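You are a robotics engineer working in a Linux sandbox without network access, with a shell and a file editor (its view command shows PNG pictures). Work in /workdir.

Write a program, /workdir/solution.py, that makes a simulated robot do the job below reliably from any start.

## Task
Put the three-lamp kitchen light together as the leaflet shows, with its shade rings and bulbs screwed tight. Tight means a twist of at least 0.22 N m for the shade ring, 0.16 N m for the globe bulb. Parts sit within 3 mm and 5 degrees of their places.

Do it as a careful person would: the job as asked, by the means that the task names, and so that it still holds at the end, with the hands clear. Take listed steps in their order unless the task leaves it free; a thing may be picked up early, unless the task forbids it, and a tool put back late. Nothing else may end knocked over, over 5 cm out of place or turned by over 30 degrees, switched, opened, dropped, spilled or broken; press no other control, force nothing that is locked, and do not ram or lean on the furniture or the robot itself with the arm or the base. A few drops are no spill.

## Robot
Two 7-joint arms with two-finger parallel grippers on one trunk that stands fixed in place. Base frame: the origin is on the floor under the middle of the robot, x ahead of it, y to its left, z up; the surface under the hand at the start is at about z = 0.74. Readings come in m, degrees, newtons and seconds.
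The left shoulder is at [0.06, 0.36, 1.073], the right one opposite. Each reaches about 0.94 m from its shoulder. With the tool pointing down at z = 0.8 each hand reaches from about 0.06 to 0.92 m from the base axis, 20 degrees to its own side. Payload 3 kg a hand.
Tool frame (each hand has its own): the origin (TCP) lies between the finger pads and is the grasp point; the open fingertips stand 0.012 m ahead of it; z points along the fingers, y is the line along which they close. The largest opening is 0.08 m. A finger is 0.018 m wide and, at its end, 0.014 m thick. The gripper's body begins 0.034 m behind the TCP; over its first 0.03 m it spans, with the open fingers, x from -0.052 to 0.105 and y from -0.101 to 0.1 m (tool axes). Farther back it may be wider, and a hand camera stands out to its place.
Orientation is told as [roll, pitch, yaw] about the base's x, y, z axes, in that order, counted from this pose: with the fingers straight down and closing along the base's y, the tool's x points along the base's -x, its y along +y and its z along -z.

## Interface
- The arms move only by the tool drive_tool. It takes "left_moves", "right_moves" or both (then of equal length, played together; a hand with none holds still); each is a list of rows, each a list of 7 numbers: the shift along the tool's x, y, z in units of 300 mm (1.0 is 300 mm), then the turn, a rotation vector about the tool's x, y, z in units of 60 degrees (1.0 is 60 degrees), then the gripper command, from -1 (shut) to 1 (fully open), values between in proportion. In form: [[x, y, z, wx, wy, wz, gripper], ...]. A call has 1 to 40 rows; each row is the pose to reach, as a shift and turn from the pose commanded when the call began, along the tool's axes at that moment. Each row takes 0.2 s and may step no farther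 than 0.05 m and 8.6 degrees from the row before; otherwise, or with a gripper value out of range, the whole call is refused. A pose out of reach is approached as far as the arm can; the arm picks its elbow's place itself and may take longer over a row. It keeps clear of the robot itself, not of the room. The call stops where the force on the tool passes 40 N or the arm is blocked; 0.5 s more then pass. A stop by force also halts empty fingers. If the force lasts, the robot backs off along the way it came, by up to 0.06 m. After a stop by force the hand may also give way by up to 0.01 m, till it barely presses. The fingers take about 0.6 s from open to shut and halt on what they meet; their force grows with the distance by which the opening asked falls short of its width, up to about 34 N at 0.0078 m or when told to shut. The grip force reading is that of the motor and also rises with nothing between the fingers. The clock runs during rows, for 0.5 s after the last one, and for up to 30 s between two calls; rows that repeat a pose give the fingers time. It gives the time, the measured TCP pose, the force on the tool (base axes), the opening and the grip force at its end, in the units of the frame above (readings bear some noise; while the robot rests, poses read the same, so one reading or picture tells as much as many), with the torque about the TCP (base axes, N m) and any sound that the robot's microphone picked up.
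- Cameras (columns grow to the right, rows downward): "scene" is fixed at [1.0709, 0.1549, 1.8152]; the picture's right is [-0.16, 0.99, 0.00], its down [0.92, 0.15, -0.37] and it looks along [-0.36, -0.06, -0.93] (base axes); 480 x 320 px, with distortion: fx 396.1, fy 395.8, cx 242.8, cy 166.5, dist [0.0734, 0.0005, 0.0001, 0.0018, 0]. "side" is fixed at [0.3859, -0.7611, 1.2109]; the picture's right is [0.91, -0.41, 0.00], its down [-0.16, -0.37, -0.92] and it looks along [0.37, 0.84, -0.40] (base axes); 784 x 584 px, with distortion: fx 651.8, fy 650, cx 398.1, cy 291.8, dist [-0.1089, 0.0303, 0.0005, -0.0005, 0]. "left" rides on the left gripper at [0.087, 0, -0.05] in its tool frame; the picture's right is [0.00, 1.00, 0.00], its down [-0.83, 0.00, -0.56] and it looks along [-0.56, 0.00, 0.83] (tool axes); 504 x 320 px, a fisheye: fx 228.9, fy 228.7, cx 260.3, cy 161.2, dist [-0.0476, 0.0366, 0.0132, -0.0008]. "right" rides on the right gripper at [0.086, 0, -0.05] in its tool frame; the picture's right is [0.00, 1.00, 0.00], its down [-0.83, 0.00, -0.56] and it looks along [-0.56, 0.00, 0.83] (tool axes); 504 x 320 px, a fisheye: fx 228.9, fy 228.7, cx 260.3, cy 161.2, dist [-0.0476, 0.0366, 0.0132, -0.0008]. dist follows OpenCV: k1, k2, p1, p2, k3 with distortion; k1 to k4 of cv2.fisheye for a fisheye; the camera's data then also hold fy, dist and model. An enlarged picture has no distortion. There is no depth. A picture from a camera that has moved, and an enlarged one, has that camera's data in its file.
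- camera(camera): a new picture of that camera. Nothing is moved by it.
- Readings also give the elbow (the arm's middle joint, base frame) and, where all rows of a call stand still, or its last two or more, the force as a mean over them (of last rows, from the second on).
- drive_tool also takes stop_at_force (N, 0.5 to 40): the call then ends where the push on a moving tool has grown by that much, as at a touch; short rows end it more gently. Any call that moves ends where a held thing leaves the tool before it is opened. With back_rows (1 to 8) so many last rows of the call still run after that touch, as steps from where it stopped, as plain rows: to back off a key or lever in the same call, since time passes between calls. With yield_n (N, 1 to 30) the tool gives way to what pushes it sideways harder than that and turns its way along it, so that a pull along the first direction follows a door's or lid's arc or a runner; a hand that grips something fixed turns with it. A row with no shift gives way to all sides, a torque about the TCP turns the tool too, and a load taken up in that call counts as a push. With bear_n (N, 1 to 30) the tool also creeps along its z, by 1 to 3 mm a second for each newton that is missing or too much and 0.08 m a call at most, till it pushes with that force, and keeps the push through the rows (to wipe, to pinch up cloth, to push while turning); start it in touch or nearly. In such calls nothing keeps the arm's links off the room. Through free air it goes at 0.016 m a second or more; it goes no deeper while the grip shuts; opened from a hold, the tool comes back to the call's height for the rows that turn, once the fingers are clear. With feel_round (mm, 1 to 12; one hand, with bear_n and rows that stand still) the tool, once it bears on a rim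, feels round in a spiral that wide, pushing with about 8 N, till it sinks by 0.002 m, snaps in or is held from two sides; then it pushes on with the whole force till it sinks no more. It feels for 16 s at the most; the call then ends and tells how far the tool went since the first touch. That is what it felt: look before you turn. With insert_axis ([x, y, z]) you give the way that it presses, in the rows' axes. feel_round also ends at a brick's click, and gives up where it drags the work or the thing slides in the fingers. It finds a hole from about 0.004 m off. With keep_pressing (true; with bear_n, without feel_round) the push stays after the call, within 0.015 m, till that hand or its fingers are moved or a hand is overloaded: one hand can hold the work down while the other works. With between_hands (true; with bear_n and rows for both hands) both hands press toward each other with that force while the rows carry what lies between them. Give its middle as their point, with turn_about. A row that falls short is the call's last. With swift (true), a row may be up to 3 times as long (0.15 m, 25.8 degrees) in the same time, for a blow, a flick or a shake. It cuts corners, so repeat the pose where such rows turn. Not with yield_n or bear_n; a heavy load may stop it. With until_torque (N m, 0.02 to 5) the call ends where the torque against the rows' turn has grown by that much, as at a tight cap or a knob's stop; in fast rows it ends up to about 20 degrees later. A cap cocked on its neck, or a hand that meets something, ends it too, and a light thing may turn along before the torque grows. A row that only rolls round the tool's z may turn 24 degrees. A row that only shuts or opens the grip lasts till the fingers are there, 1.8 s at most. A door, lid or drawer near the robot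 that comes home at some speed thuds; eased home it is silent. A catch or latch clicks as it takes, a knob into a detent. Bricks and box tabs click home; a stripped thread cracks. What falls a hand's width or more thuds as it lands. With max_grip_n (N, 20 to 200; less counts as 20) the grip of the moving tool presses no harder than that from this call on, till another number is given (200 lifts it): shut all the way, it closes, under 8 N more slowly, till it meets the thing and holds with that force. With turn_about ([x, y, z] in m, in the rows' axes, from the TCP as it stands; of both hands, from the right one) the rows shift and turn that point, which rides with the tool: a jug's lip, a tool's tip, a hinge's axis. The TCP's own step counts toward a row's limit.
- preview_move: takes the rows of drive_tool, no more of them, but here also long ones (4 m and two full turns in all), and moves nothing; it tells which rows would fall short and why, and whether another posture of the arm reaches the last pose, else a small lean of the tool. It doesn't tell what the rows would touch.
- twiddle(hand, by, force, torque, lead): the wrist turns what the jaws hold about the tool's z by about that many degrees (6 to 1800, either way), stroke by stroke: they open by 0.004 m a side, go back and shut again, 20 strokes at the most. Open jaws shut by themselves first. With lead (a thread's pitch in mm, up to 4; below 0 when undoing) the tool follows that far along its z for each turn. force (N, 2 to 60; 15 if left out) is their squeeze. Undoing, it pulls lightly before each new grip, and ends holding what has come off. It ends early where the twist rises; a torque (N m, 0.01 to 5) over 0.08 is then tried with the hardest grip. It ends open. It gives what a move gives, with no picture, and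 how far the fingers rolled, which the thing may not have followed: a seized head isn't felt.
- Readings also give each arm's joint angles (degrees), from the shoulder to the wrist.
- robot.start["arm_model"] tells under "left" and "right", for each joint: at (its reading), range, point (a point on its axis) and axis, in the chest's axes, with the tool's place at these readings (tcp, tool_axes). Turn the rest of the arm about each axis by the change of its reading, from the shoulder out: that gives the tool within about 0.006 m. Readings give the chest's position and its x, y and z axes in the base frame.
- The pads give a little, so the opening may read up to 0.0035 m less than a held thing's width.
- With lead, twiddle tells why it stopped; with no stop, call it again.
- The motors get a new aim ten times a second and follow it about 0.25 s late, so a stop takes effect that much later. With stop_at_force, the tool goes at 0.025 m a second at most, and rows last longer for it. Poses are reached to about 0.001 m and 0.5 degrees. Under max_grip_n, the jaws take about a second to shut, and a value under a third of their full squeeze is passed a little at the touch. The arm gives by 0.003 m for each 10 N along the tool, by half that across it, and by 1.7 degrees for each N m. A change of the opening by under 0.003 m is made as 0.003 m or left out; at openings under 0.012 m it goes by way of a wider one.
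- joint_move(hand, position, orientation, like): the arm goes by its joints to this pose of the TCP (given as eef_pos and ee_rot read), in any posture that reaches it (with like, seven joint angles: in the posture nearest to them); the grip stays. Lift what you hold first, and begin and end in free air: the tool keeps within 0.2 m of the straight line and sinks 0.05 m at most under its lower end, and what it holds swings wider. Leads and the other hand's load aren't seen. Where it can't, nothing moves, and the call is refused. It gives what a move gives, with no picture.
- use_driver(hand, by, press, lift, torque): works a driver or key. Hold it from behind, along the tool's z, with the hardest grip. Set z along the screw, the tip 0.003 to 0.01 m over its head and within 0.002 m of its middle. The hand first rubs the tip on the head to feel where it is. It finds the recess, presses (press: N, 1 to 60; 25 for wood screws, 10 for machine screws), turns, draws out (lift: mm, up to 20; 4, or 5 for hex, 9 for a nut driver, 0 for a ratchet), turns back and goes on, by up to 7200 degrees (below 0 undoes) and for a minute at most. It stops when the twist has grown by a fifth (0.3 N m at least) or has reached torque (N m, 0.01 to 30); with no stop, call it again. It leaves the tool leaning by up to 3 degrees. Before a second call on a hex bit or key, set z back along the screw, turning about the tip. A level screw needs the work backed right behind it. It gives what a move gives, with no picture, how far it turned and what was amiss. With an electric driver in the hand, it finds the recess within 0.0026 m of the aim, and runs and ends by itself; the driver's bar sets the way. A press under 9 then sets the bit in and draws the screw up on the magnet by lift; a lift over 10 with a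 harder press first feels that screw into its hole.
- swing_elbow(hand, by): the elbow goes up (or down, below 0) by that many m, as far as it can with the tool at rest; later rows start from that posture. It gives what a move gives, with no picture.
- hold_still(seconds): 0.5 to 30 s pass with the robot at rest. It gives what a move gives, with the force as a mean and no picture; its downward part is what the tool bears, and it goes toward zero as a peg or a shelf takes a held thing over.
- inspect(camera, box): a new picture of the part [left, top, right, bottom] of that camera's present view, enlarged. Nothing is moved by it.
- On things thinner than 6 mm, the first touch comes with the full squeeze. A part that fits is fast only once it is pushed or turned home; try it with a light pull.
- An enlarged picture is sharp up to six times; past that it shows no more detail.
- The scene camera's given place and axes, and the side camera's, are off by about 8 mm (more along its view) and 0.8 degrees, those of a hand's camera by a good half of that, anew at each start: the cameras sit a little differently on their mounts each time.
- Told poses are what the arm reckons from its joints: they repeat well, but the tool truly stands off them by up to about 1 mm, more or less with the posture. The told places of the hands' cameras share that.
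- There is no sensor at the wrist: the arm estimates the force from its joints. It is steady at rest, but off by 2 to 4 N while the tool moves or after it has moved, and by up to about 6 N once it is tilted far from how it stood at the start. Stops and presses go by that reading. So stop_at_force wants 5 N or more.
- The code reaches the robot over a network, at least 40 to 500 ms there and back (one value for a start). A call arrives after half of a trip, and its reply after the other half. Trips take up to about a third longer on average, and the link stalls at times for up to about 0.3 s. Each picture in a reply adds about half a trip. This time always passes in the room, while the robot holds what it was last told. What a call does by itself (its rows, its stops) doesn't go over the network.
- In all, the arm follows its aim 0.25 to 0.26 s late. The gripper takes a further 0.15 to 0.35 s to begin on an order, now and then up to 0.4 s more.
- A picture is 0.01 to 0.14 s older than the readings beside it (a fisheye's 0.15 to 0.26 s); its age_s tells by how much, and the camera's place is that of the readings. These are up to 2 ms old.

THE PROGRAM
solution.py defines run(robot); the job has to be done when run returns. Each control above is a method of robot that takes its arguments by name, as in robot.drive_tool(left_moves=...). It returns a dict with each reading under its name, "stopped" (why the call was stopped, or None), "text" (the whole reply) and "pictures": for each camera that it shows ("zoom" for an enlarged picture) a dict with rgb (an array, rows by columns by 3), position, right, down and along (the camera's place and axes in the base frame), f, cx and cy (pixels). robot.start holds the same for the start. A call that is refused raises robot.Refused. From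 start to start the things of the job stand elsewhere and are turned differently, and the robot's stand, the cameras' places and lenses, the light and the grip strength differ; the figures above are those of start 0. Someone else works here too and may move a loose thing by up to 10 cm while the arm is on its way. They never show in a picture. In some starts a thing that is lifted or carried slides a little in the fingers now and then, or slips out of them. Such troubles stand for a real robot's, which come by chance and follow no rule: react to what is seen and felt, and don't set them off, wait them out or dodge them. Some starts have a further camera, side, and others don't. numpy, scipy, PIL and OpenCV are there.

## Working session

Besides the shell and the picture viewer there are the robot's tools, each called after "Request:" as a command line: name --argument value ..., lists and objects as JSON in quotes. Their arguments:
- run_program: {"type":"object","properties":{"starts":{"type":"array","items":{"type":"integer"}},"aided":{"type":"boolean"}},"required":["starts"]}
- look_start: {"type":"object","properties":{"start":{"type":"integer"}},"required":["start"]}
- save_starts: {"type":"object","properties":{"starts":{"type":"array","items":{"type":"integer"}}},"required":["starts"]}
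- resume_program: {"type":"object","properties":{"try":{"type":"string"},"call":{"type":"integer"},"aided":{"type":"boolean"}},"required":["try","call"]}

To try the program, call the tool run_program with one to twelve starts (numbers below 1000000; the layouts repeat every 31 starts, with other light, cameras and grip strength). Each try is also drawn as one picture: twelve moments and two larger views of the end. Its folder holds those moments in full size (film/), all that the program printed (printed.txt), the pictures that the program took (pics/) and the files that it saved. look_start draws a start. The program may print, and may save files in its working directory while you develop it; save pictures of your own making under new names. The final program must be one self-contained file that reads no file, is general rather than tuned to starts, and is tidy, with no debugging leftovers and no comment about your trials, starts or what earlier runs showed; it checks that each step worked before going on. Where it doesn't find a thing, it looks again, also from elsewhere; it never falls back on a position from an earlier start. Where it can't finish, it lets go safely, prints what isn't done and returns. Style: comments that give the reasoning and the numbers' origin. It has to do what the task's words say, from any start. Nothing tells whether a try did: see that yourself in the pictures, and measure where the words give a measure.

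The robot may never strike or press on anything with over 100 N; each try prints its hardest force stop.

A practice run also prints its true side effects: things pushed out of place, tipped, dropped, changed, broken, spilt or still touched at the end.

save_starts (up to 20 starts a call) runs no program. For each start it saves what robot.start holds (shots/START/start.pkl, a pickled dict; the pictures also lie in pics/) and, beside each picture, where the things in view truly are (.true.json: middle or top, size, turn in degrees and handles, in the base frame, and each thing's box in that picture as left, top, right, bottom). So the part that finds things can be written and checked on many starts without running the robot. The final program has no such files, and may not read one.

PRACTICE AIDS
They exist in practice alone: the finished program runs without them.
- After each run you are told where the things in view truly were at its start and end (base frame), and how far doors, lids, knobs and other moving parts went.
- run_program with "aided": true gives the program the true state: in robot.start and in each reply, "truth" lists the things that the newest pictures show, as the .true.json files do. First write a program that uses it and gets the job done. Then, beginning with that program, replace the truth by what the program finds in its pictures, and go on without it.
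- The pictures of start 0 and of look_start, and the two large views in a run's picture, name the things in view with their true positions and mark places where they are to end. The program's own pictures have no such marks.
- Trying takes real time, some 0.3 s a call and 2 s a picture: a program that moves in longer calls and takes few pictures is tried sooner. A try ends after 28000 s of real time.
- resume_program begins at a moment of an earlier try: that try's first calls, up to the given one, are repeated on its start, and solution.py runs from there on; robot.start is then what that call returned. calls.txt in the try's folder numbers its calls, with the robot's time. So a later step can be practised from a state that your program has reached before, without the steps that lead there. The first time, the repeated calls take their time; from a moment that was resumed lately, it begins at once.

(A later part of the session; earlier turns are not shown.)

Request:
run_program --starts '[93,116,110,108,30,95,25,26,29,112,16,94]' --aided true

```text
start 93: the program ran to its end; ended at 751 s after 399 calls; force stops 0; side effects: none; picture: runs/017_start93/film.png
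truly, at the start (base frame, m): three-lamp light bar middle [0.808, 0.13, 0.793], turned -97.0 degrees; brass sleeve middle [0.586, 0.347, 0.757], turned -84.0 degrees; barn shade middle [0.654, 0.502, 0.757], turned -98.0 degrees; brass sleeve middle [0.67, 0.304, 0.757], turned -80.0 degrees; barn shade middle [0.882, 0.467, 0.757], turned -100.0 degrees; brass sleeve middle [0.627, 0.211, 0.757], turned -104.0 degrees; barn shade middle [0.824, -0.265, 0.757], turned -90.0 degrees; shade ring middle [0.643, 0.09, 0.748], turned -109.0 degrees; globe bulb middle [0.683, -0.223, 0.783], turned -98.0 degrees; shade ring middle [0.658, 0.007, 0.748], turned -90.0 degrees; globe bulb middle [0.674, -0.287, 0.783], turned -98.0 degrees; shade ring middle [0.631, -0.099, 0.748], turned -108.0 degrees; globe bulb middle [0.665, -0.352, 0.783], turned -98.0 degrees; bulb holder card middle [0.674, -0.287, 0.752], turned -98.0 degrees
truly, at the end (base frame, m): three-lamp light bar middle [0.795, 0.146, 0.793], turned -107.0 degrees; brass sleeve middle [0.795, 0.146, 0.811], turned -100.0 degrees; barn shade middle [0.795, 0.146, 0.846], turned -127.0 degrees; brass sleeve middle [0.749, -0.013, 0.811], turned -116.0 degrees; barn shade middle [0.841, 0.304, 0.846], turned -109.0 degrees; brass sleeve middle [0.841, 0.304, 0.811], turned -95.0 degrees; barn shade middle [0.748, -0.014, 0.846], turned -121.0 degrees; shade ring middle [0.795, 0.146, 0.839], turned 66.0 degrees; globe bulb middle [0.842, 0.304, 0.862], turned -30.0 degrees; shade ring middle [0.842, 0.304, 0.839], turned 60.0 degrees; globe bulb middle [0.795, 0.146, 0.862], turned -120.0 degrees; shade ring middle [0.748, -0.013, 0.839], turned 37.0 degrees; globe bulb middle [0.748, -0.013, 0.862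], turned -73.0 degrees; bulb holder card middle [0.674, -0.287, 0.752], turned -98.0 degrees
751 The light is assembled, with rings and bulbs tight.

start 116: the program ran to its end; ended at 866 s after 462 calls; force stops 0; side effects: none; picture: runs/017_start116/film.png
truly, at the start (base frame, m): three-lamp light bar middle [0.782, 0.128, 0.793], turned -94.0 degrees; brass sleeve middle [0.67, 0.345, 0.757], turned -87.0 degrees; barn shade middle [0.647, 0.468, 0.757], turned -98.0 degrees; brass sleeve middle [0.652, 0.242, 0.757], turned -87.0 degrees; barn shade middle [0.88, 0.484, 0.757], turned -86.0 degrees; brass sleeve middle [0.62, 0.176, 0.757], turned -90.0 degrees; barn shade middle [0.846, -0.264, 0.757], turned -103.0 degrees; shade ring middle [0.668, 0.094, 0.748], turned -115.0 degrees; globe bulb middle [0.695, -0.205, 0.783], turned -100.0 degrees; shade ring middle [0.628, 0.014, 0.748], turned -94.0 degrees; globe bulb middle [0.684, -0.269, 0.783], turned -100.0 degrees; shade ring middle [0.645, -0.108, 0.748], turned -67.0 degrees; globe bulb middle [0.672, -0.333, 0.783], turned -100.0 degrees; bulb holder card middle [0.684, -0.269, 0.752], turned -100.0 degrees
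truly, at the end (base frame, m): three-lamp light bar middle [0.797, 0.144, 0.793], turned -106.0 degrees; brass sleeve middle [0.75, -0.013, 0.811], turned -79.0 degrees; barn shade middle [0.796, 0.145, 0.846], turned -123.0 degrees; brass sleeve middle [0.843, 0.302, 0.811], turned -74.0 degrees; barn shade middle [0.843, 0.303, 0.846], turned -103.0 degrees; brass sleeve middle [0.797, 0.144, 0.811], turned -131.0 degrees; barn shade middle [0.751, -0.015, 0.846], turned -121.0 degrees; shade ring middle [0.797, 0.144, 0.839], turned 44.0 degrees; globe bulb middle [0.843, 0.303, 0.862], turned -33.0 degrees; shade ring middle [0.843, 0.303, 0.839], turned 111.0 degrees; globe bulb middle [0.797, 0.144, 0.862], turned -42.0 degrees; shade ring middle [0.751, -0.014, 0.839], turned 63.0 degrees; globe bulb middle [0.751, -0.014, 0.862], turned -77.0 degrees; bulb holder card middle [0.684, -0.269, 0.752], turned -100.0 degrees
104 Setback: the sleeve is no longer where it was
648 Setback: the fingers met something beside the bulb
669 Setback: the fingers met something beside the bulb
866 The light is assembled, with rings and bulbs tight.

start 110: the program ran to its end; ended at 785 s after 404 calls; force stops 0; side effects: none; picture: runs/017_start110/film.png
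truly, at the start (base frame, m): three-lamp light bar middle [0.77, 0.124, 0.793], turned -97.0 degrees; brass sleeve middle [0.64, 0.331, 0.757], turned -90.0 degrees; barn shade middle [0.655, 0.46, 0.757], turned -81.0 degrees; brass sleeve middle [0.644, 0.243, 0.757], turned -100.0 degrees; barn shade middle [0.846, 0.491, 0.757], turned -88.0 degrees; brass sleeve middle [0.601, 0.167, 0.757], turned -88.0 degrees; barn shade middle [0.872, -0.244, 0.757], turned -62.0 degrees; shade ring middle [0.619, 0.09, 0.748], turned -91.0 degrees; globe bulb middle [0.66, -0.196, 0.783], turned -79.0 degrees; shade ring middle [0.639, 0.014, 0.748], turned -94.0 degrees; globe bulb middle [0.672, -0.26, 0.783], turned -79.0 degrees; shade ring middle [0.65, -0.077, 0.748], turned -88.0 degrees; globe bulb middle [0.684, -0.324, 0.783], turned -79.0 degrees; bulb holder card middle [0.672, -0.26, 0.752], turned -79.0 degrees
truly, at the end (base frame, m): three-lamp light bar middle [0.796, 0.175, 0.793], turned -106.0 degrees; brass sleeve middle [0.841, 0.334, 0.811], turned -132.0 degrees; barn shade middle [0.797, 0.176, 0.846], turned -104.0 degrees; brass sleeve middle [0.752, 0.016, 0.811], turned -62.0 degrees; barn shade middle [0.841, 0.334, 0.846], turned -104.0 degrees; brass sleeve middle [0.797, 0.174, 0.811], turned -71.0 degrees; barn shade middle [0.751, 0.015, 0.846], turned -6.0 degrees; shade ring middle [0.796, 0.175, 0.839], turned 92.0 degrees; globe bulb middle [0.841, 0.334, 0.862], turned -33.0 degrees; shade ring middle [0.841, 0.334, 0.839], turned 90.0 degrees; globe bulb middle [0.796, 0.175, 0.862], turned -42.0 degrees; shade ring middle [0.751, 0.016, 0.839], turned 65.0 degrees; globe bulb middle [0.751, 0.016, 0.862], turned -54.0 degrees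; bulb holder card middle [0.672, -0.26, 0.752], turned -79.0 degrees
69 Setback: the left arm was stopped: stopped in row 5 (left hand): the held thing left the tool; the commanded pose is now the measured one
785 The light is assembled, with rings and bulbs tight.

start 108: the program ran to its end; ended at 783 s after 436 calls; force stops 0; side effects: none; picture: runs/017_start108/film.png
truly, at the start (base frame, m): three-lamp light bar middle [0.832, 0.125, 0.793], turned -75.0 degrees; brass sleeve middle [0.617, 0.351, 0.757], turned -74.0 degrees; barn shade middle [0.657, 0.515, 0.757], turned -89.0 degrees; brass sleeve middle [0.608, 0.274, 0.757], turned -103.0 degrees; barn shade middle [0.905, 0.484, 0.757], turned -114.0 degrees; brass sleeve middle [0.638, 0.176, 0.757], turned -65.0 degrees; barn shade middle [0.848, -0.236, 0.757], turned -83.0 degrees; shade ring middle [0.621, 0.093, 0.748], turned -93.0 degrees; globe bulb middle [0.655, -0.203, 0.783], turned -80.0 degrees; shade ring middle [0.671, 0.011, 0.748], turned -56.0 degrees; globe bulb middle [0.666, -0.267, 0.783], turned -80.0 degrees; shade ring middle [0.606, -0.093, 0.748], turned -95.0 degrees; globe bulb middle [0.677, -0.331, 0.783], turned -80.0 degrees; bulb holder card middle [0.666, -0.267, 0.752], turned -80.0 degrees
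truly, at the end (base frame, m): three-lamp light bar middle [0.78, 0.158, 0.793], turned -99.0 degrees; brass sleeve middle [0.806, 0.321, 0.811], turned -78.0 degrees; barn shade middle [0.78, 0.159, 0.846], turned -118.0 degrees; brass sleeve middle [0.78, 0.158, 0.811], turned -63.0 degrees; barn shade middle [0.806, 0.321, 0.846], turned -128.0 degrees; brass sleeve middle [0.754, -0.005, 0.811], turned -46.0 degrees; barn shade middle [0.754, -0.005, 0.846], turned -118.0 degrees; shade ring middle [0.78, 0.158, 0.839], turned 68.0 degrees; globe bulb middle [0.806, 0.321, 0.862], turned -34.0 degrees; shade ring middle [0.806, 0.321, 0.839], turned 93.0 degrees; globe bulb middle [0.78, 0.158, 0.862], turned -44.0 degrees; shade ring middle [0.754, -0.005, 0.839], turned 63.0 degrees; globe bulb middle [0.754, -0.005, 0.862], turned -53.0 degrees; bulb holder card middle [0.666, -0.267, 0.752], turned -80.0 degrees
783 The light is assembled, with rings and bulbs tight.

start 30: the program ran to its end; ended at 815 s after 433 calls; force stops 0; side effects: none; picture: runs/017_start30/film.png
truly, at the start (base frame, m): three-lamp light bar middle [0.789, 0.096, 0.793], turned -91.0 degrees; brass sleeve middle [0.61, 0.339, 0.757], turned -96.0 degrees; barn shade middle [0.659, 0.483, 0.757], turned -77.0 degrees; brass sleeve middle [0.621, 0.27, 0.757], turned -93.0 degrees; barn shade middle [0.865, 0.501, 0.757], turned -65.0 degrees; brass sleeve middle [0.649, 0.19, 0.757], turned -71.0 degrees; barn shade middle [0.93, -0.281, 0.757], turned -86.0 degrees; shade ring middle [0.635, 0.11, 0.748], turned -75.0 degrees; globe bulb middle [0.709, -0.226, 0.783], turned -93.0 degrees; shade ring middle [0.597, 0.003, 0.748], turned -79.0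 degrees; globe bulb middle [0.705, -0.291, 0.783], turned -93.0 degrees; shade ring middle [0.639, -0.094, 0.748], turned -57.0 degrees; globe bulb middle [0.702, -0.356, 0.783], turned -93.0 degrees; bulb holder card middle [0.705, -0.291, 0.752], turned -93.0 degrees
truly, at the end (base frame, m): three-lamp light bar middle [0.769, 0.147, 0.793], turned -97.0 degrees; brass sleeve middle [0.77, 0.147, 0.811], turned -62.0 degrees; barn shade middle [0.769, 0.148, 0.846], turned -104.0 degrees; brass sleeve middle [0.789, 0.311, 0.811], turned -88.0 degrees; barn shade middle [0.789, 0.311, 0.846], turned -83.0 degrees; brass sleeve middle [0.749, -0.016, 0.811], turned -43.0 degrees; barn shade middle [0.75, -0.017, 0.846], turned -135.0 degrees; shade ring middle [0.769, 0.147, 0.839], turned 80.0 degrees; globe bulb middle [0.79, 0.311, 0.862], turned -31.0 degrees; shade ring middle [0.79, 0.311, 0.839], turned 116.0 degrees; globe bulb middle [0.702, -0.287, 0.783], turned -93.0 degrees; shade ring middle [0.749, -0.016, 0.839], turned 53.0 degrees; globe bulb middle [0.701, -0.354, 0.783], turned -92.0 degrees; bulb holder card middle [0.704, -0.289, 0.752], turned -92.0 degrees
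150 Setback: the shade is no longer where it was
616 Setback: the right arm does not get to its aim
660 Setback: the right arm does not get to its aim
703 Setback: the right arm does not get to its aim
746 Setback: the right arm does not get to its aim
788 Setback: the right arm does not get to its aim
810 Setback: the left arm does not get to its aim
810 Could not assemble: a step failed six times
815 Not done: middle bulb, right bulb

start 95: the program ran to its end; ended at 860 s after 463 calls; force stops 0; side effects: none; picture: runs/017_start95/film.png
truly, at the start (base frame, m): three-lamp light bar middle [0.811, 0.134, 0.793], turned -83.0 degrees; brass sleeve middle [0.615, 0.335, 0.757], turned -91.0 degrees; barn shade middle [0.649, 0.462, 0.757], turned -93.0 degrees; brass sleeve middle [0.593, 0.262, 0.757], turned -75.0 degrees; barn shade middle [0.843, 0.493, 0.757], turned -104.0 degrees; brass sleeve middle [0.677, 0.18, 0.757], turned -69.0 degrees; barn shade middle [0.901, -0.269, 0.757], turned -85.0 degrees; shade ring middle [0.678, 0.092, 0.748], turned -87.0 degrees; globe bulb middle [0.667, -0.224, 0.783], turned -79.0 degrees; shade ring middle [0.665, 0.012, 0.748], turned -87.0 degrees; globe bulb middle [0.679, -0.288, 0.783], turned -79.0 degrees; shade ring middle [0.649, -0.101, 0.748], turned -81.0 degrees; globe bulb middle [0.691, -0.352, 0.783], turned -79.0 degrees; bulb holder card middle [0.679, -0.288, 0.752], turned -79.0 degrees
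truly, at the end (base frame, m): three-lamp light bar middle [0.771, 0.159, 0.793], turned -96.0 degrees; brass sleeve middle [0.771, 0.159, 0.811], turned -128.0 degrees; barn shade middle [0.771, 0.16, 0.846], turned -117.0 degrees; brass sleeve middle [0.789, 0.322, 0.811], turned -68.0 degrees; barn shade middle [0.788, 0.323, 0.846], turned -117.0 degrees; brass sleeve middle [0.754, -0.005, 0.811], turned -70.0 degrees; barn shade middle [0.754, -0.005, 0.846], turned -35.0 degrees; shade ring middle [0.771, 0.159, 0.839], turned 38.0 degrees; globe bulb middle [0.789, 0.323, 0.862], turned -33.0 degrees; shade ring middle [0.789, 0.323, 0.839], turned 94.0 degrees; globe bulb middle [0.771, 0.159, 0.862], turned 7.0 degrees; shade ring middle [0.753, -0.005, 0.839], turned 16.0 degrees; globe bulb middle [0.753, -0.005, 0.862], turned -52.0 degrees; bulb holder card middle [0.679, -0.288, 0.752], turned -79.0 degrees
104 Setback: the left arm was stopped: stopped in row 5 (left hand): the held thing left the tool; the commanded pose is now the measured one
121 Setback: the sleeve is no longer where it was
249 Setback: the right arm was stopped: stopped in row 11 (right hand): the held thing left the tool; the commanded pose is now the measured one
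860 The light is assembled, with rings and bulbs tight.

start 25: the program ran to its end; ended at 791 s after 413 calls; force stops 0; side effects: none; picture: runs/017_start25/film.png
truly, at the start (base frame, m): three-lamp light bar middle [0.789, 0.062, 0.793], turned -93.0 degrees; brass sleeve middle [0.656, 0.334, 0.757], turned -79.0 degrees; barn shade middle [0.67, 0.459, 0.757], turned -87.0 degrees; brass sleeve middle [0.604, 0.267, 0.757], turned -91.0 degrees; barn shade middle [0.881, 0.465, 0.757], turned -85.0 degrees; brass sleeve middle [0.651, 0.169, 0.757], turned -104.0 degrees; barn shade middle [0.886, -0.282, 0.757], turned -87.0 degrees; shade ring middle [0.661, 0.088, 0.748], turned -98.0 degrees; globe bulb middle [0.625, -0.191, 0.783], turned -84.0 degrees; shade ring middle [0.628, 0.007, 0.748], turned -91.0 degrees; globe bulb middle [0.631, -0.256, 0.783], turned -84.0 degrees; shade ring middle [0.684, -0.08, 0.748], turned -104.0 degrees; globe bulb middle [0.638, -0.32, 0.783], turned -84.0 degrees; bulb holder card middle [0.631, -0.256, 0.752], turned -84.0 degrees
truly, at the end (base frame, m): three-lamp light bar middle [0.79, 0.139, 0.793], turned -106.0 degrees; brass sleeve middle [0.837, 0.297, 0.811], turned -136.0 degrees; barn shade middle [0.792, 0.139, 0.846], turned -118.0 degrees; brass sleeve middle [0.791, 0.139, 0.811], turned -117.0 degrees; barn shade middle [0.836, 0.298, 0.846], turned -99.0 degrees; brass sleeve middle [0.746, -0.019, 0.811], turned -98.0 degrees; barn shade middle [0.744, -0.02, 0.846], turned -67.0 degrees; shade ring middle [0.79, 0.139, 0.839], turned 73.0 degrees; globe bulb middle [0.836, 0.298, 0.862], turned -33.0 degrees; shade ring middle [0.836, 0.298, 0.839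], turned 126.0 degrees; globe bulb middle [0.79, 0.139, 0.862], turned -48.0 degrees; shade ring middle [0.745, -0.02, 0.839], turned -67.0 degrees; globe bulb middle [0.745, -0.02, 0.862], turned -62.0 degrees; bulb holder card middle [0.631, -0.256, 0.752], turned -84.0 degrees
791 The light is assembled, with rings and bulbs tight.

start 26: the program ran to its end; ended at 883 s after 429 calls; force stops 0; side effects: none; picture: runs/017_start26/film.png
truly, at the start (base frame, m): three-lamp light bar middle [0.812, 0.128, 0.793], turned -94.0 degrees; brass sleeve middle [0.629, 0.324, 0.757], turned -80.0 degrees; barn shade middle [0.669, 0.458, 0.757], turned -96.0 degrees; brass sleeve middle [0.709, 0.191, 0.757], turned -82.0 degrees; barn shade middle [0.84, 0.462, 0.757], turned -90.0 degrees; brass sleeve middle [0.602, 0.208, 0.757], turned -112.0 degrees; barn shade middle [0.837, -0.227, 0.757], turned -66.0 degrees; shade ring middle [0.678, 0.089, 0.748], turned -93.0 degrees; globe bulb middle [0.654, -0.175, 0.783], turned -101.0 degrees; shade ring middle [0.601, 0.046, 0.748], turned -99.0 degrees; globe bulb middle [0.641, -0.238, 0.783], turned -101.0 degrees; shade ring middle [0.585, -0.062, 0.748], turned -92.0 degrees; globe bulb middle [0.628, -0.302, 0.783], turned -101.0 degrees; bulb holder card middle [0.641, -0.238, 0.752], turned -101.0 degrees
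truly, at the end (base frame, m): three-lamp light bar middle [0.791, 0.134, 0.793], turned -106.0 degrees; brass sleeve middle [0.838, 0.292, 0.811], turned -81.0 degrees; barn shade middle [0.792, 0.134, 0.846], turned -119.0 degrees; brass sleeve middle [0.745, -0.025, 0.811], turned -91.0 degrees; barn shade middle [0.836, 0.293, 0.846], turned -106.0 degrees; brass sleeve middle [0.791, 0.134, 0.811], turned -115.0 degrees; barn shade middle [0.744, -0.024, 0.846], turned -72.0 degrees; shade ring middle [0.837, 0.293, 0.839], turned 86.0 degrees; globe bulb middle [0.837, 0.293, 0.862], turned -35.0 degrees; shade ring middle [0.791, 0.134, 0.839], turned 83.0 degrees; globe bulb middle [0.791, 0.134, 0.862], turned -49.0 degrees; shade ring middle [0.745, -0.024, 0.839], turned 77.0 degrees; globe bulb middle [0.745, -0.024, 0.862], turned -80.0 degrees; bulb holder card middle [0.641, -0.238, 0.752], turned -101.0 degrees
883 The light is assembled, with rings and bulbs tight.

start 29: the program ran to its end; ended at 759 s after 400 calls; force stops 0; side effects: none; picture: runs/017_start29/film.png
truly, at the start (base frame, m): three-lamp light bar middle [0.774, 0.126, 0.793], turned -83.0 degrees; brass sleeve middle [0.634, 0.32, 0.757], turned -92.0 degrees; barn shade middle [0.654, 0.476, 0.757], turned -92.0 degrees; brass sleeve middle [0.634, 0.246, 0.757], turned -95.0 degrees; barn shade middle [0.875, 0.485, 0.757], turned -65.0 degrees; brass sleeve middle [0.653, 0.175, 0.757], turned -102.0 degrees; barn shade middle [0.842, -0.25, 0.757], turned -81.0 degrees; shade ring middle [0.635, 0.097, 0.748], turned -98.0 degrees; globe bulb middle [0.619, -0.175, 0.783], turned -62.0 degrees; shade ring middle [0.631, 0.017, 0.748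], turned -106.0 degrees; globe bulb middle [0.65, -0.232, 0.783], turned -62.0 degrees; shade ring middle [0.63, -0.074, 0.748], turned -86.0 degrees; globe bulb middle [0.681, -0.289, 0.783], turned -62.0 degrees; bulb holder card middle [0.65, -0.232, 0.752], turned -62.0 degrees
truly, at the end (base frame, m): three-lamp light bar middle [0.791, 0.144, 0.793], turned -104.0 degrees; brass sleeve middle [0.791, 0.145, 0.811], turned -62.0 degrees; barn shade middle [0.791, 0.144, 0.846], turned -118.0 degrees; brass sleeve middle [0.832, 0.304, 0.811], turned -87.0 degrees; barn shade middle [0.831, 0.305, 0.846], turned -84.0 degrees; brass sleeve middle [0.75, -0.015, 0.811], turned -66.0 degrees; barn shade middle [0.751, -0.015, 0.846], turned -104.0 degrees; shade ring middle [0.791, 0.144, 0.839], turned 80.0 degrees; globe bulb middle [0.832, 0.304, 0.862], turned -20.0 degrees; shade ring middle [0.832, 0.304, 0.839], turned 69.0 degrees; globe bulb middle [0.791, 0.144, 0.862], turned -32.0 degrees; shade ring middle [0.751, -0.016, 0.839], turned 21.0 degrees; globe bulb middle [0.751, -0.016, 0.862], turned -42.0 degrees; bulb holder card middle [0.65, -0.232, 0.752], turned -62.0 degrees
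490 Setback: the left arm was stopped: stopped in row 5 (left hand): the held thing left the tool; the commanded pose is now the measured one
759 The light is assembled, with rings and bulbs tight.

start 112: the program ran to its end; ended at 938 s after 411 calls; force stops 0; side effects: none; picture: runs/017_start112/film.png
truly, at the start (base frame, m): three-lamp light bar middle [0.769, 0.136, 0.793], turned -89.0 degrees; brass sleeve middle [0.674, 0.345, 0.757], turned -94.0 degrees; barn shade middle [0.663, 0.468, 0.757], turned -86.0 degrees; brass sleeve middle [0.617, 0.253, 0.757], turned -118.0 degrees; barn shade middle [0.926, 0.393, 0.757], turned -98.0 degrees; brass sleeve middle [0.583, 0.168, 0.757], turned -89.0 degrees; barn shade middle [0.809, -0.261, 0.757], turned -93.0 degrees; shade ring middle [0.666, 0.163, 0.748], turned -91.0 degrees; globe bulb middle [0.606, -0.205, 0.783], turned -74.0 degrees; shade ring middle [0.62, 0.04, 0.748], turned -111.0 degrees; globe bulb middle [0.625, -0.268, 0.783], turned -74.0 degrees; shade ring middle [0.67, -0.1, 0.748], turned -91.0 degrees; globe bulb middle [0.643, -0.33, 0.783], turned -74.0 degrees; bulb holder card middle [0.625, -0.268, 0.752], turned -74.0 degrees
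truly, at the end (base frame, m): three-lamp light bar middle [0.769, 0.171, 0.793], turned -95.0 degrees; brass sleeve middle [0.756, 0.006, 0.811], turned -72.0 degrees; barn shade middle [0.769, 0.171, 0.846], turned -113.0 degrees; brass sleeve middle [0.769, 0.172, 0.811], turned -122.0 degrees; barn shade middle [0.782, 0.335, 0.846], turned -81.0 degrees; brass sleeve middle [0.784, 0.335, 0.811], turned -5.0 degrees; barn shade middle [0.755, 0.006, 0.846], turned -118.0 degrees; shade ring middle [0.769, 0.171, 0.839], turned 50.0 degrees; globe bulb middle [0.782, 0.335, 0.862], turned -29.0 degrees; shade ring middle [0.782, 0.335, 0.839], turned 75.0 degrees; globe bulb middle [0.769, 0.171, 0.862], turned -41.0 degrees; shade ring middle [0.756, 0.006, 0.839], turned 95.0 degrees; globe bulb middle [0.756, 0.006, 0.862], turned -48.0 degrees; bulb holder card middle [0.625, -0.268, 0.752], turned -74.0 degrees
100 Setback: the sleeve is no longer where it was
938 The light is assembled, with rings and bulbs tight.

start 16: the program ran to its end; ended at 910 s after 460 calls; force stops 0; side effects: none; picture: runs/017_start16/film.png
truly, at the start (base frame, m): three-lamp light bar middle [0.794, 0.117, 0.793], turned -94.0 degrees; brass sleeve middle [0.652, 0.336, 0.757], turned -72.0 degrees; barn shade middle [0.671, 0.515, 0.757], turned -97.0 degrees; brass sleeve middle [0.608, 0.24, 0.757], turned -83.0 degrees; barn shade middle [0.851, 0.476, 0.757], turned -94.0 degrees; brass sleeve middle [0.682, 0.211, 0.757], turned -88.0 degrees; barn shade middle [0.82, -0.294, 0.757], turned -93.0 degrees; shade ring middle [0.648, 0.112, 0.748], turned -76.0 degrees; globe bulb middle [0.674, -0.163, 0.783], turned -86.0 degrees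; shade ring middle [0.604, -0.004, 0.748], turned -84.0 degrees; globe bulb middle [0.678, -0.228, 0.783], turned -86.0 degrees; shade ring middle [0.676, -0.079, 0.748], turned -89.0 degrees; globe bulb middle [0.682, -0.293, 0.783], turned -86.0 degrees; bulb holder card middle [0.678, -0.228, 0.752], turned -86.0 degrees
truly, at the end (base frame, m): three-lamp light bar middle [0.79, 0.133, 0.793], turned -107.0 degrees; brass sleeve middle [0.838, 0.291, 0.811], turned -76.0 degrees; barn shade middle [0.789, 0.133, 0.846], turned -127.0 degrees; brass sleeve middle [0.789, 0.134, 0.811], turned -107.0 degrees; barn shade middle [0.836, 0.29, 0.846], turned -107.0 degrees; brass sleeve middle [0.743, -0.025, 0.811], turned -105.0 degrees; barn shade middle [0.742, -0.025, 0.846], turned -98.0 degrees; shade ring middle [0.79, 0.133, 0.839], turned 87.0 degrees; globe bulb middle [0.837, 0.291, 0.862], turned -141.0 degrees; shade ring middle [0.837, 0.291, 0.839], turned 93.0 degrees; globe bulb middle [0.79, 0.133, 0.862], turned -42.0 degrees; shade ring middle [0.743, -0.025, 0.839], turned 134.0 degrees; globe bulb middle [0.743, -0.025, 0.862], turned -73.0 degrees
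187 Setback: the shade is no longer where it was
798 Setback: the right arm was stopped: stopped in row 6 (right hand): the held thing left the tool; the commanded pose is now the measured one
910 The light is assembled, with rings and bulbs tight.

start 94: the program ran to its end; ended at 765 s after 401 calls; force stops 0; side effects: none; picture: runs/017_start94/film.png
truly, at the start (base frame, m): three-lamp light bar middle [0.831, 0.129, 0.793], turned -75.0 degrees; brass sleeve middle [0.61, 0.352, 0.757], turned -105.0 degrees; barn shade middle [0.654, 0.519, 0.757], turned -108.0 degrees; brass sleeve middle [0.677, 0.246, 0.757], turned -75.0 degrees; barn shade middle [0.935, 0.474, 0.757], turned -99.0 degrees; brass sleeve middle [0.602, 0.203, 0.757], turned -79.0 degrees; barn shade middle [0.839, -0.28, 0.757], turned -101.0 degrees; shade ring middle [0.684, 0.145, 0.748], turned -96.0 degrees; globe bulb middle [0.675, -0.204, 0.783], turned -118.0 degrees; shade ring middle [0.61, 0.041, 0.748], turned -52.0 degrees; globe bulb middle [0.645, -0.261, 0.783], turned -118.0 degrees; shade ring middle [0.619, -0.06, 0.748], turned -100.0 degrees; globe bulb middle [0.615, -0.319, 0.783], turned -118.0 degrees; bulb holder card middle [0.645, -0.261, 0.752], turned -118.0 degrees
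truly, at the end (base frame, m): three-lamp light bar middle [0.782, 0.159, 0.793], turned -100.0 degrees; brass sleeve middle [0.782, 0.159, 0.811], turned -121.0 degrees; barn shade middle [0.782, 0.159, 0.846], turned -140.0 degrees; brass sleeve middle [0.754, -0.004, 0.811], turned -93.0 degrees; barn shade middle [0.811, 0.321, 0.846], turned -106.0 degrees; brass sleeve middle [0.81, 0.322, 0.811], turned -68.0 degrees; barn shade middle [0.754, -0.004, 0.846], turned -97.0 degrees; shade ring middle [0.782, 0.159, 0.839], turned 42.0 degrees; globe bulb middle [0.81, 0.321, 0.862], turned -30.0 degrees; shade ring middle [0.81, 0.321, 0.839], turned 151.0 degrees; globe bulb middle [0.782, 0.159, 0.862], turned -45.0 degrees; shade ring middle [0.754, -0.004, 0.839], turned 31.0 degrees; globe bulb middle [0.754, -0.004, 0.862], turned -95.0 degrees; bulb holder card middle [0.645, -0.261, 0.752], turned -118.0 degrees
765 The light is assembled, with rings and bulbs tight.
```

```bash
cd /workdir; cp -r src old/src_017
for s in 93 116 110 108 30 95 25 26 29 112 16 94; do echo $s $(grep "took a twist" runs/017_start$s/log.txt | awk '{print $(NF-2)}') "| tighten calls" $(grep -c "> tighten" runs/017_start$s/log.txt); done; awk '$1>585 && $1<665' runs/017_start30/log.txt | cut -c1-260
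```

```text
93 0.45 0.45 0.96 0.99 0.91 0.61 | tighten calls 6
116 0.65 0.63 0.64 0.55 0.78 0.77 | tighten calls 6
110 0.56 0.74 0.54 0.97 0.85 0.50 | tighten calls 6
108 0.75 0.78 0.62 0.80 0.71 0.65 | tighten calls 8
30 0.74 0.60 0.77 0.90 | tighten calls 5
95 0.86 0.71 0.44 0.77 0.72 0.73 | tighten calls 6
25 0.73 0.59 0.73 0.57 0.68 0.71 | tighten calls 6
26 0.79 0.98 0.63 0.88 0.73 0.50 | tighten calls 8
29 0.87 0.47 0.44 0.73 0.56 0.61 | tighten calls 6
112 0.67 0.62 0.72 0.51 0.73 0.43 | tighten calls 6
16 0.41 0.82 0.52 0.49 0.84 0.87 | tighten calls 7
94 0.81 0.60 0.62 0.75 0.68 0.84 | tighten calls 6
 585.4   c322 l n1  [789.5 311.3 877.8] [-0.5 -0.5 55.7] j7 42.9 F [-1.2 0.6 -0.8] Tz 0.14 w 61.8 0.1  
 586.4   c323 l n4  [789.1 311.2 878.2] [-0.6 -0.1 111.7] j7 95.7 F [0.2 -0.3 0.6] Tz 0.07 w 61.8 0.1  
 587.8 > tighten left bulb
 587.8   c324 l n1 {'max_grip_n': 28} [789.4 311.4 878.5] [-0.6 -0.1 111.6] j7 95.6 F [0.1 -0.3 0.9] Tz 0.08 w 45.1 24.6  
 589.3   c325 l n2  [789.4 311.4 878.5] [-0.6 -0.1 109.8] j7 94.0 F [-0.1 -0.7 0.1] Tz 0.34 w 45.1 24.6  
 590.3   c326 l n2  [789.4 311.4 878.4] [-0.6 -0.1 106.9] j7 91.2 F [-0.5 -0.6 0.4] Tz 0.26 w 45.1 24.3  
 591.3   c327 l n2  [789.4 311.4 878.4] [-0.6 -0.1 104.9] j7 89.3 F [0.0 -0.3 -0.2] Tz 0.23 w 45.1 24.0  
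 592.3   c328 l n2  [789.4 311.4 878.4] [-0.6 -0.1 102.1] j7 86.6 F [0.2 0.2 -0.5] Tz 0.36 w 45.1 24.6  
 593.2   c329 l n2  [789.4 311.4 878.4] [-0.6 -0.1 100.6] j7 85.2 F [0.1 -0.1 -0.2] Tz 0.92 w 45.1 24.1  
 594.2   c330 l n1  [789.4 311.3 878.3] [-0.6 -0.1 99.1] j7 83.8 F [0.1 0.3 0.4] Tz 0.02 w 62.1 0.0  
 595.2 PRINT The left bulb took a twist of 0.90 N m.
 595.2 > look_at_socket left bulb 0
 595.2   c331 l n6  [789.1 311.1 950.7] [-0.8 0.0 98.6] j7 85.1 F [0.3 -0.1 -0.2] Tz 0.04 w 62.1 0.1  
 597.0  fit bulb v332 <genexpr> sup 0.71 d [-1.7 1.9 -1.9] ax [1.6 -2.1] dT[-1.1 0.6 -0.5] tilt 0
 597.0  fit bulb v332 <genexpr> sup 0.74 d [-0.7 2.2 -10.9] ax [0.5 -2.4] dT[-0.9 0.7 -0.4] tilt 0
 597.0  fit bulb v332 <genexpr> sup 0.37 d [-0.3 -6.2 -5.8] ax [1.5 -0.4] dT[0.2 -6.5 13.7] tilt 0
 597.0 > install bulb 1
 597.0 > take right bulb[706 -294 744]
 597.0   c333 l n4  [789.2 310.7 950.1] [-0.1 -0.7 13.1] j7 4.6 F [-0.8 1.1 -0.8] Tz 0.05 w 62.1 0.0  
 598.5   c334 l n13  [469.6 500.0 1049.6] [0.1 0.0 18.6] j7 16.7 F [0.7 0.6 -1.1] Tz 0.06 w 62.1 0.1  
 601.7   c335 r n18  [706.4 -293.5 850.6] [-0.1 0.0 53.8] j7 -20.1 F [-1.1 -0.4 0.1] Tz 0.05 w 62.1 0.1  
 606.0  search bulb v336 take sup 0.73 d [-0.2 2.7 0.0] ax [0.0 0.0] dT[0.8 -0.3 -0.5] tilt 0
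 606.0   c337 r n5 {'stop_at_force': 7} [706.1 -291.0 797.7] [-0.1 0.0 53.8] j7 -17.9 F [0.4 1.3 0.1] Tz 0.14 w 62.1 0.1  
 609.1   c338 r n1 {'max_grip_n': 22} [706.1 -291.0 797.8] [-0.1 0.0 53.8] j7 -17.9 F [0.4 1.2 0.1] Tz 0.14 w 46.2 20.7  
 611.1 > put_on right bulb[0 0 54] 2
 611.1   c339 r n16  [744.0 -53.9 939.8] [0.0 0.1 30.3] j7 20.5 F [0.1 -0.8 0.2] Tz 0.07 w 47.0 23.0  right hand out of reach, approached as far as the arm can: row 14 (row 14: joint 1 at its end (1 is at the shoulder); short by 0.025 m and 2.0 degrees)
 614.7   c340 r n5  [743.9 -53.9 940.2] [0.1 0.0 30.4] j7 20.5 F [0.1 -0.8 0.3] Tz 0.05 w 47.0 22.5  right hand out of reach, approached as far as the arm can: row 1 (row 1: joint 1 at its end (1 is at the shoulder); short by 0.006 m and 1.0 degrees)
 615.5   c341 r n5  [743.9 -52.9 940.3] [0.1 0.0 29.9] j7 21.0 F [0.1 -1.0 0.3] Tz 0.08 w 47.0 22.7  right hand out of reach, approached as far as the arm can: row 1 (row 1: joint 1 at its end (1 is at the shoulder); short by 0.006 m and 1.0 degrees)
 616.2 PRINT Setback: the right arm does not get to its aim
 616.2 > let_go
 616.2   c342 r n16  [705.6 -292.0 821.5] [0.2 -0.1 54.0] j7 -9.5 F [0.6 0.7 1.3] Tz 0.08 w 47.0 23.2  
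 620.0   c343 r n5 {'stop_at_force': 7} [706.1 -291.3 797.7] [0.1 -0.1 54.0] j7 -9.4 F [-0.5 0.2 2.4] Tz 0.05 w 47.0 23.2  
 621.9   c344 r n1  [706.3 -291.3 796.3] [0.1 -0.1 54.0] j7 -9.4 F [0.1 0.5 0.6] Tz 0.08 w 62.9 0.0  
 623.0 > survey
 623.0   c345 r n19  [468.9 -499.4 1049.2] [0.1 -0.3 -19.0] j7 47.0 F [0.7 0.2 -1.1] Tz 0.16 w 62.9 0.1  
 627.5   c346 l n14  [680.7 120.1 1060.2] [0.2 0.2 0.0] j7 13.4 F [-0.1 1.0 0.7] Tz 0.17 w 79.9 0.0  
 630.9   c348 l n10  [680.2 401.0 1059.8] [0.1 0.1 0.0] j7 -11.3 F [-0.5 0.5 -0.4] Tz 0.01 w 79.9 0.1  
 633.6   c350 l n17  [620.5 -159.3 1060.7] [-0.2 0.1 0.1] j7 37.3 F [-0.4 1.4 -0.2] Tz 0.05 w 79.9 0.1  
 637.7    bulb [706 -294 744] [0.00 0.00 1.00]
 637.7    bulb [702 -360 744] [0.00 0.00 1.00]
 637.7    front 0.544
 637.7 > install bulb 1
 637.7 > take right bulb[706 -294 744]
 637.7   c352 l n19  [469.8 499.7 1049.2] [-0.4 -0.3 18.8] j7 19.8 F [0.4 0.2 0.2] Tz 0.1 w 79.9 0.0  
 642.8   c353 r n5  [468.7 -499.5 1049.1] [-0.2 -0.2 76.4] j7 -44.7 F [-0.5 -0.2 0.8] Tz 0.07 w 62.9 0.0  
 644.4   c354 r n17  [705.8 -294.4 850.5] [-0.3 0.0 53.7] j7 -9.3 F [-0.2 1.4 2.0] Tz 0.2 w 62.9 0.0  
 648.4  search bulb v355 take sup 0.68 d [-0.1 2.7 0.0] ax [0.0 0.0] dT[-0.1 -0.3 -0.5] tilt 0
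 648.4   c356 r n4  [706.1 -291.7 850.6] [-0.3 0.0 53.7] j7 -9.1 F [-0.4 0.3 1.4] Tz 0.16 w 62.9 0.0  
 649.9   c357 r n5 {'stop_at_force': 7} [706.2 -291.3 797.0] [0.1 0.3 53.7] j7 -9.0 F [-0.3 0.9 0.3] Tz 0.18 w 62.9 0.1  
 652.8   c358 r n1 {'max_grip_n': 22} [706.2 -291.3 797.0] [0.1 0.3 53.6] j7 -9.0 F [-0.2 0.9 0.3] Tz 0.17 w 47.0 21.2  
 654.6 > put_on right bulb[-0 0 53] 2
 654.6   c359 r n16  [743.2 -52.5 940.5] [0.0 0.0 30.1] j7 20.9 F [1.1 1.1 -0.3] Tz 0.11 w 47.0 21.7  right hand out of reach, approached as far as the arm can: row 14 (row 14: joint 1 at its end (1 is at the shoulder); short by 0.023 m and 2.0 degrees)
 658.1   c360 r n5  [743.2 -52.9 940.7] [0.0 -0.1 30.2] j7 20.9 F [0.8 1.0 -0.2] Tz 0.1 w 47.0 21.9  right hand out of reach, approached as far as the arm can: row 1 (row 1: joint 1 at its end (1 is at the shoulder); short by 0.006 m and 1.0 degrees)
 658.9   c361 r n5  [742.2 -52.1 940.6] [0.0 -0.1 30.2] j7 21.1 F [0.2 1.0 -0.6] Tz 0.06 w 47.0 21.6  right hand out of reach, approached as far as the arm can: row 1 (row 1: joint 1 at its end (1 is at the shoulder); short by 0.006 m and 1.0 degrees)
 659.7 PRINT Setback: the right arm does not get to its aim
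 659.7 > let_go
 659.7   c362 r n16  [705.3 -291.2 821.9] [0.2 -0.3 53.6] j7 -9.0 F [0.0 -0.1 0.5] Tz 0.08 w 47.0 21.1  
 663.5   c363 r n5 {'stop_at_force': 7} [705.4 -290.8 797.3] [0.2 -0.3 53.6] j7 -8.9 F [-0.7 0.6 2.1] Tz 0.06 w 47.0 21.4  
```

```bash
cd /workdir && awk '$1>630 && $1<700' runs/017_start116/log.txt | cut -c1-200 | grep -v "^ *[0-9.]* *\(bulb\|front\)"
```

```text
 630.4   c337 l n2  [842.4 302.8 878.1] [-0.3 0.0 89.7] j7 84.0 F [2.0 -2.2 1.0] Tz 0.15 w 45.8 23.8  
 631.4   c338 l n2  [842.4 302.8 878.1] [-0.3 0.0 87.4] j7 81.7 F [0.4 -1.6 0.5] Tz 0.16 w 45.8 24.1  
 632.4   c339 l n2  [842.4 303.0 878.0] [-0.3 0.0 85.1] j7 79.5 F [0.8 -0.5 -0.2] Tz 0.47 w 45.8 23.9  
 633.4   c340 l n1  [842.3 302.7 877.9] [-0.3 0.0 84.1] j7 78.6 F [2.0 0.0 0.1] Tz -0.08 w 61.9 0.1  
 634.6 PRINT The left bulb took a twist of 0.55 N m.
 634.6 > look_at_socket left bulb 0
 634.6   c341 l n6  [842.3 302.4 950.5] [-0.4 0.0 83.5] j7 79.1 F [1.8 -2.4 0.8] Tz 0.05 w 61.9 0.0  
 636.5  fit bulb v342 <genexpr> sup 0.72 d [3.3 3.0 -1.4] ax [-4.0 -2.9] dT[0.9 1.0 -0.1] tilt 0
 636.5  fit bulb v342 <genexpr> sup 0.34 d [-0.9 -2.7 1.3] ax [0.1 -2.3] dT[-0.5 -4.3 11.8] tilt 0
 636.5  fit bulb v342 <genexpr> sup 0.36 d [-1.6 -5.3 -5.4] ax [2.1 -2.4] dT[0.1 -7.0 14.0] tilt 0
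 636.5 > install bulb 1
 636.5 > take left bulb[682 -270 744]
 636.5   c343 l n5  [842.5 301.7 951.3] [0.1 -0.2 -29.0] j7 -29.0 F [0.6 -0.9 1.1] Tz -0.03 w 61.9 0.1  
 638.3   c344 l n22  [660.9 -248.7 849.9] [15.3 -24.4 -78.6] j7 -31.2 F [0.5 -0.3 0.8] Tz -0.12 w 61.9 0.2  
 643.4  search bulb v345 take sup 0.59 d [1.5 0.6 0.0] ax [0.0 0.0] dT[-0.5 -0.4 -0.5] tilt 0
 643.4   c346 l n6 {'stop_at_force': 7} [681.3 -267.0 798.5] [15.2 -24.4 -78.6] j7 -30.5 F [-0.2 -1.3 0.5] Tz 0.17 w 61.9 0.1  left hand out of reach, approached as far as the arm can: row 5 (row 5: t
 646.5   c347 l n4 {'stop_at_force': 7} [681.6 -267.5 798.9] [15.5 -24.9 -78.7] j7 -30.4 F [0.9 -1.4 -0.3] Tz 0.04 w 61.9 0.0  left hand out of reach, approached as far as the arm can: row 3 (row 3: t
 647.7 PRINT Setback: the fingers met something beside the bulb
 647.7 > let_go
 647.7 > survey
 647.7   c348 l n20  [681.4 119.0 1061.2] [0.3 -0.1 -0.3] j7 16.2 F [0.7 -0.8 0.9] Tz -0.06 w 80.1 0.2  
 652.3   c350 l n10  [681.4 400.0 1060.4] [0.0 0.0 -0.1] j7 -8.6 F [1.1 -1.3 1.9] Tz -0.15 w 80.1 0.1  
 655.1   c352 l n17  [620.4 -160.4 1060.4] [0.1 0.0 -0.1] j7 40.2 F [-0.5 -1.0 0.2] Tz -0.09 w 80.1 0.1  
 659.3 > install bulb 1
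 659.3 > take left bulb[682 -270 744]
 659.3   c354 l n19  [661.3 -249.5 850.7] [15.2 -24.5 -78.9] j7 -28.4 F [0.5 -1.8 0.2] Tz 0.0 w 61.9 0.1  
 664.5  search bulb v355 take sup 0.60 d [1.7 0.8 0.0] ax [0.0 0.0] dT[-0.3 -0.2 -0.5] tilt 0
 664.5   c356 l n6 {'stop_at_force': 7} [681.6 -267.6 801.1] [15.2 -24.5 -78.8] j7 -29.8 F [0.7 -2.9 -1.5] Tz -0.03 w 61.9 0.1  left hand out of reach, approached as far as the arm can: row 5 (row 5: 
 667.7   c357 l n4 {'stop_at_force': 7} [682.0 -266.8 798.8] [15.3 -24.6 -78.9] j7 -29.9 F [-0.7 -2.0 -1.6] Tz 0.01 w 61.9 0.1  left hand out of reach, approached as far as the arm can: row 3 (row 3: 
 669.1 PRINT Setback: the fingers met something beside the bulb
 669.1 > let_go
 669.1 > survey
 669.1   c358 l n20  [677.2 120.0 1059.2] [0.0 -0.1 0.4] j7 18.3 F [0.7 -0.2 -0.1] Tz -0.16 w 80.1 0.1  
 673.8   c360 l n10  [677.3 400.1 1059.5] [-0.1 -0.1 0.3] j7 -7.8 F [0.6 0.5 0.6] Tz 0.04 w 80.1 0.1  
 676.6   c362 l n17  [618.7 -160.5 1059.3] [0.0 -0.1 0.2] j7 41.3 F [1.5 0.6 0.5] Tz 0.01 w 80.1 0.1  
 680.8 > install bulb 1
 680.8 > take left bulb[684 -270 744]
 680.8   c364 l n19  [662.5 -248.4 851.2] [15.4 -25.1 -78.5] j7 -26.6 F [1.9 -3.2 1.4] Tz -0.15 w 61.9 0.0  
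 686.0  search bulb v365 take sup 0.53 d [-0.6 1.5 0.0] ax [0.0 0.0] dT[-0.6 0.5 -0.5] tilt 0
 686.0   c366 l n6 {'stop_at_force': 7} [681.5 -267.2 797.8] [15.4 -25.0 -78.5] j7 -28.3 F [2.6 -2.8 -1.2] Tz -0.14 w 61.9 0.0  
 689.6   c367 l n1 {'stop_at_force': 7} [681.6 -267.1 797.8] [15.4 -25.0 -78.5] j7 -28.3 F [2.6 -2.8 -1.2] Tz -0.15 w 61.9 0.0  left hand out of reach, approached as far as the arm can: row 1 (row 1: 
 690.4   c368 l n1 {'max_grip_n': 22} [681.6 -267.1 797.8] [15.4 -25.0 -78.5] j7 -28.3 F [3.0 -3.1 -1.1] Tz -0.14 w 46.5 24.3  
 692.1 > put_on left bulb[21 -12 48] 1
 692.1   c369 l n20  [795.0 144.0 941.0] [15.6 -25.3 -19.9] j7 7.2 F [0.3 -2.1 0.6] Tz 0.08 w 46.5 24.0  
 696.7  fit bulb v370 look_in_hand sup 0.60 d [-5.2 -8.9 -2.5] ax [-7.9 0.1] dT[3.6 0.3 -0.1] tilt 0
 696.7  fit bulb v370 look_in_hand sup 0.60 d [5.2 -11.7 -0.8] ax [-7.6 0.3] dT[3.5 0.2 -0.1] tilt 0
 696.7  fit bulb v370 look_in_hand sup 0.61 d [9.7 -12.7 -2.0] ax [-1.8 -0.4] dT[0.9 0.6 -0.6] tilt 0
 696.7  fit bulb v370 look_in_hand sup 0.67 d [-2.9 -0.7 -1.1] ax [-7.4 2.1] dT[3.1 -0.3 -0.1] tilt 0
 696.7  fit bulb v370 look_in_hand sup 0.60 d [8.2 -1.8 0.5] ax [-7.7 0.3] dT[3.5 0.2 -0.1] tilt 0
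 696.7  fit bulb v370 look_in_hand sup 0.69 d [12.2 -3.8 -0.9] ax [-1.6 0.1] dT[0.9 0.5 -0.5] tilt 0
 696.7  fit bulb v370 look_in_hand sup 0.71 d [1.4 8.0 -1.4] ax [-7.1 3.4] dT[3.4 -0.6 -0.1] tilt 0
 696.7  fit bulb v370 look_in_hand sup 0.60 d [10.9 3.7 -0.1] ax [-6.2 4.8] dT[3.4 -0.9 -0.1] tilt 0
 696.7  fit bulb v370 look_in_hand sup 0.59 d [17.1 4.1 -1.7] ax [-3.5 1.7] dT[1.2 0.1 -0.5] tilt 0
 696.7   c371 l n5  [793.7 144.9 940.5] [16.4 -17.7 -18.8] j7 6.3 F [0.8 -1.1 0.3] Tz -0.03 w 46.5 23.5  
 698.7  fit bulb v372 look_in_hand sup 0.64 d [-13.3 -4.8 -3.2] ax [-0.8 -3.0] dT[3.3 -0.0 -0.2] tilt 7
 698.7  fit bulb v372 look_in_hand sup 0.66 d [-2.9 -7.8 -1.2] ax [-0.7 -3.0] dT[3.3 -0.0 -0.2] tilt 7
 698.7  fit bulb v372 look_in_hand sup 0.75 d [1.6 -9.6 -1.3] ax [5.2 -3.2] dT[0.8 0.3 -0.3] tilt 7
 698.7  fit bulb v372 look_in_hand sup 0.72 d [-10.3 3.6 -1.9] ax [-0.6 -0.7] dT[3.1 -0.7 -0.2] tilt 7
 698.7  fit bulb v372 look_in_hand sup 0.80 d [-5.3 3.0 -0.2] ax [3.6 -2.9] dT[0.5 0.3 -0.5] tilt 7
 698.7  fit bulb v372 look_in_hand sup 0.75 d [4.5 0.6 -0.2] ax [5.2 -3.1] dT[0.8 0.2 -0.3] tilt 7
 698.7  fit bulb v372 look_in_hand sup 0.65 d [3.5 9.6 -1.0] ax [0.1 0.8] dT[3.2 -1.0 -0.2] tilt 7
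 698.7  fit bulb v372 look_in_hand sup 0.68 d [13.8 6.8 -1.5] ax [0.1 0.8] dT[3.2 -1.0 -0.2] tilt 7
 698.7  search socket v372 put_on sup 0.81 d [-0.7 0.5 0.0] ax [0.0 0.0] dT[-0.3 0.5 0.0]
 698.7   c373 l n9  [794.6 145.0 908.1] [14.8 -22.1 -19.3] j7 6.4 F [0.1 -1.6 1.5] Tz 0.2 w 46.5 23.8  
```

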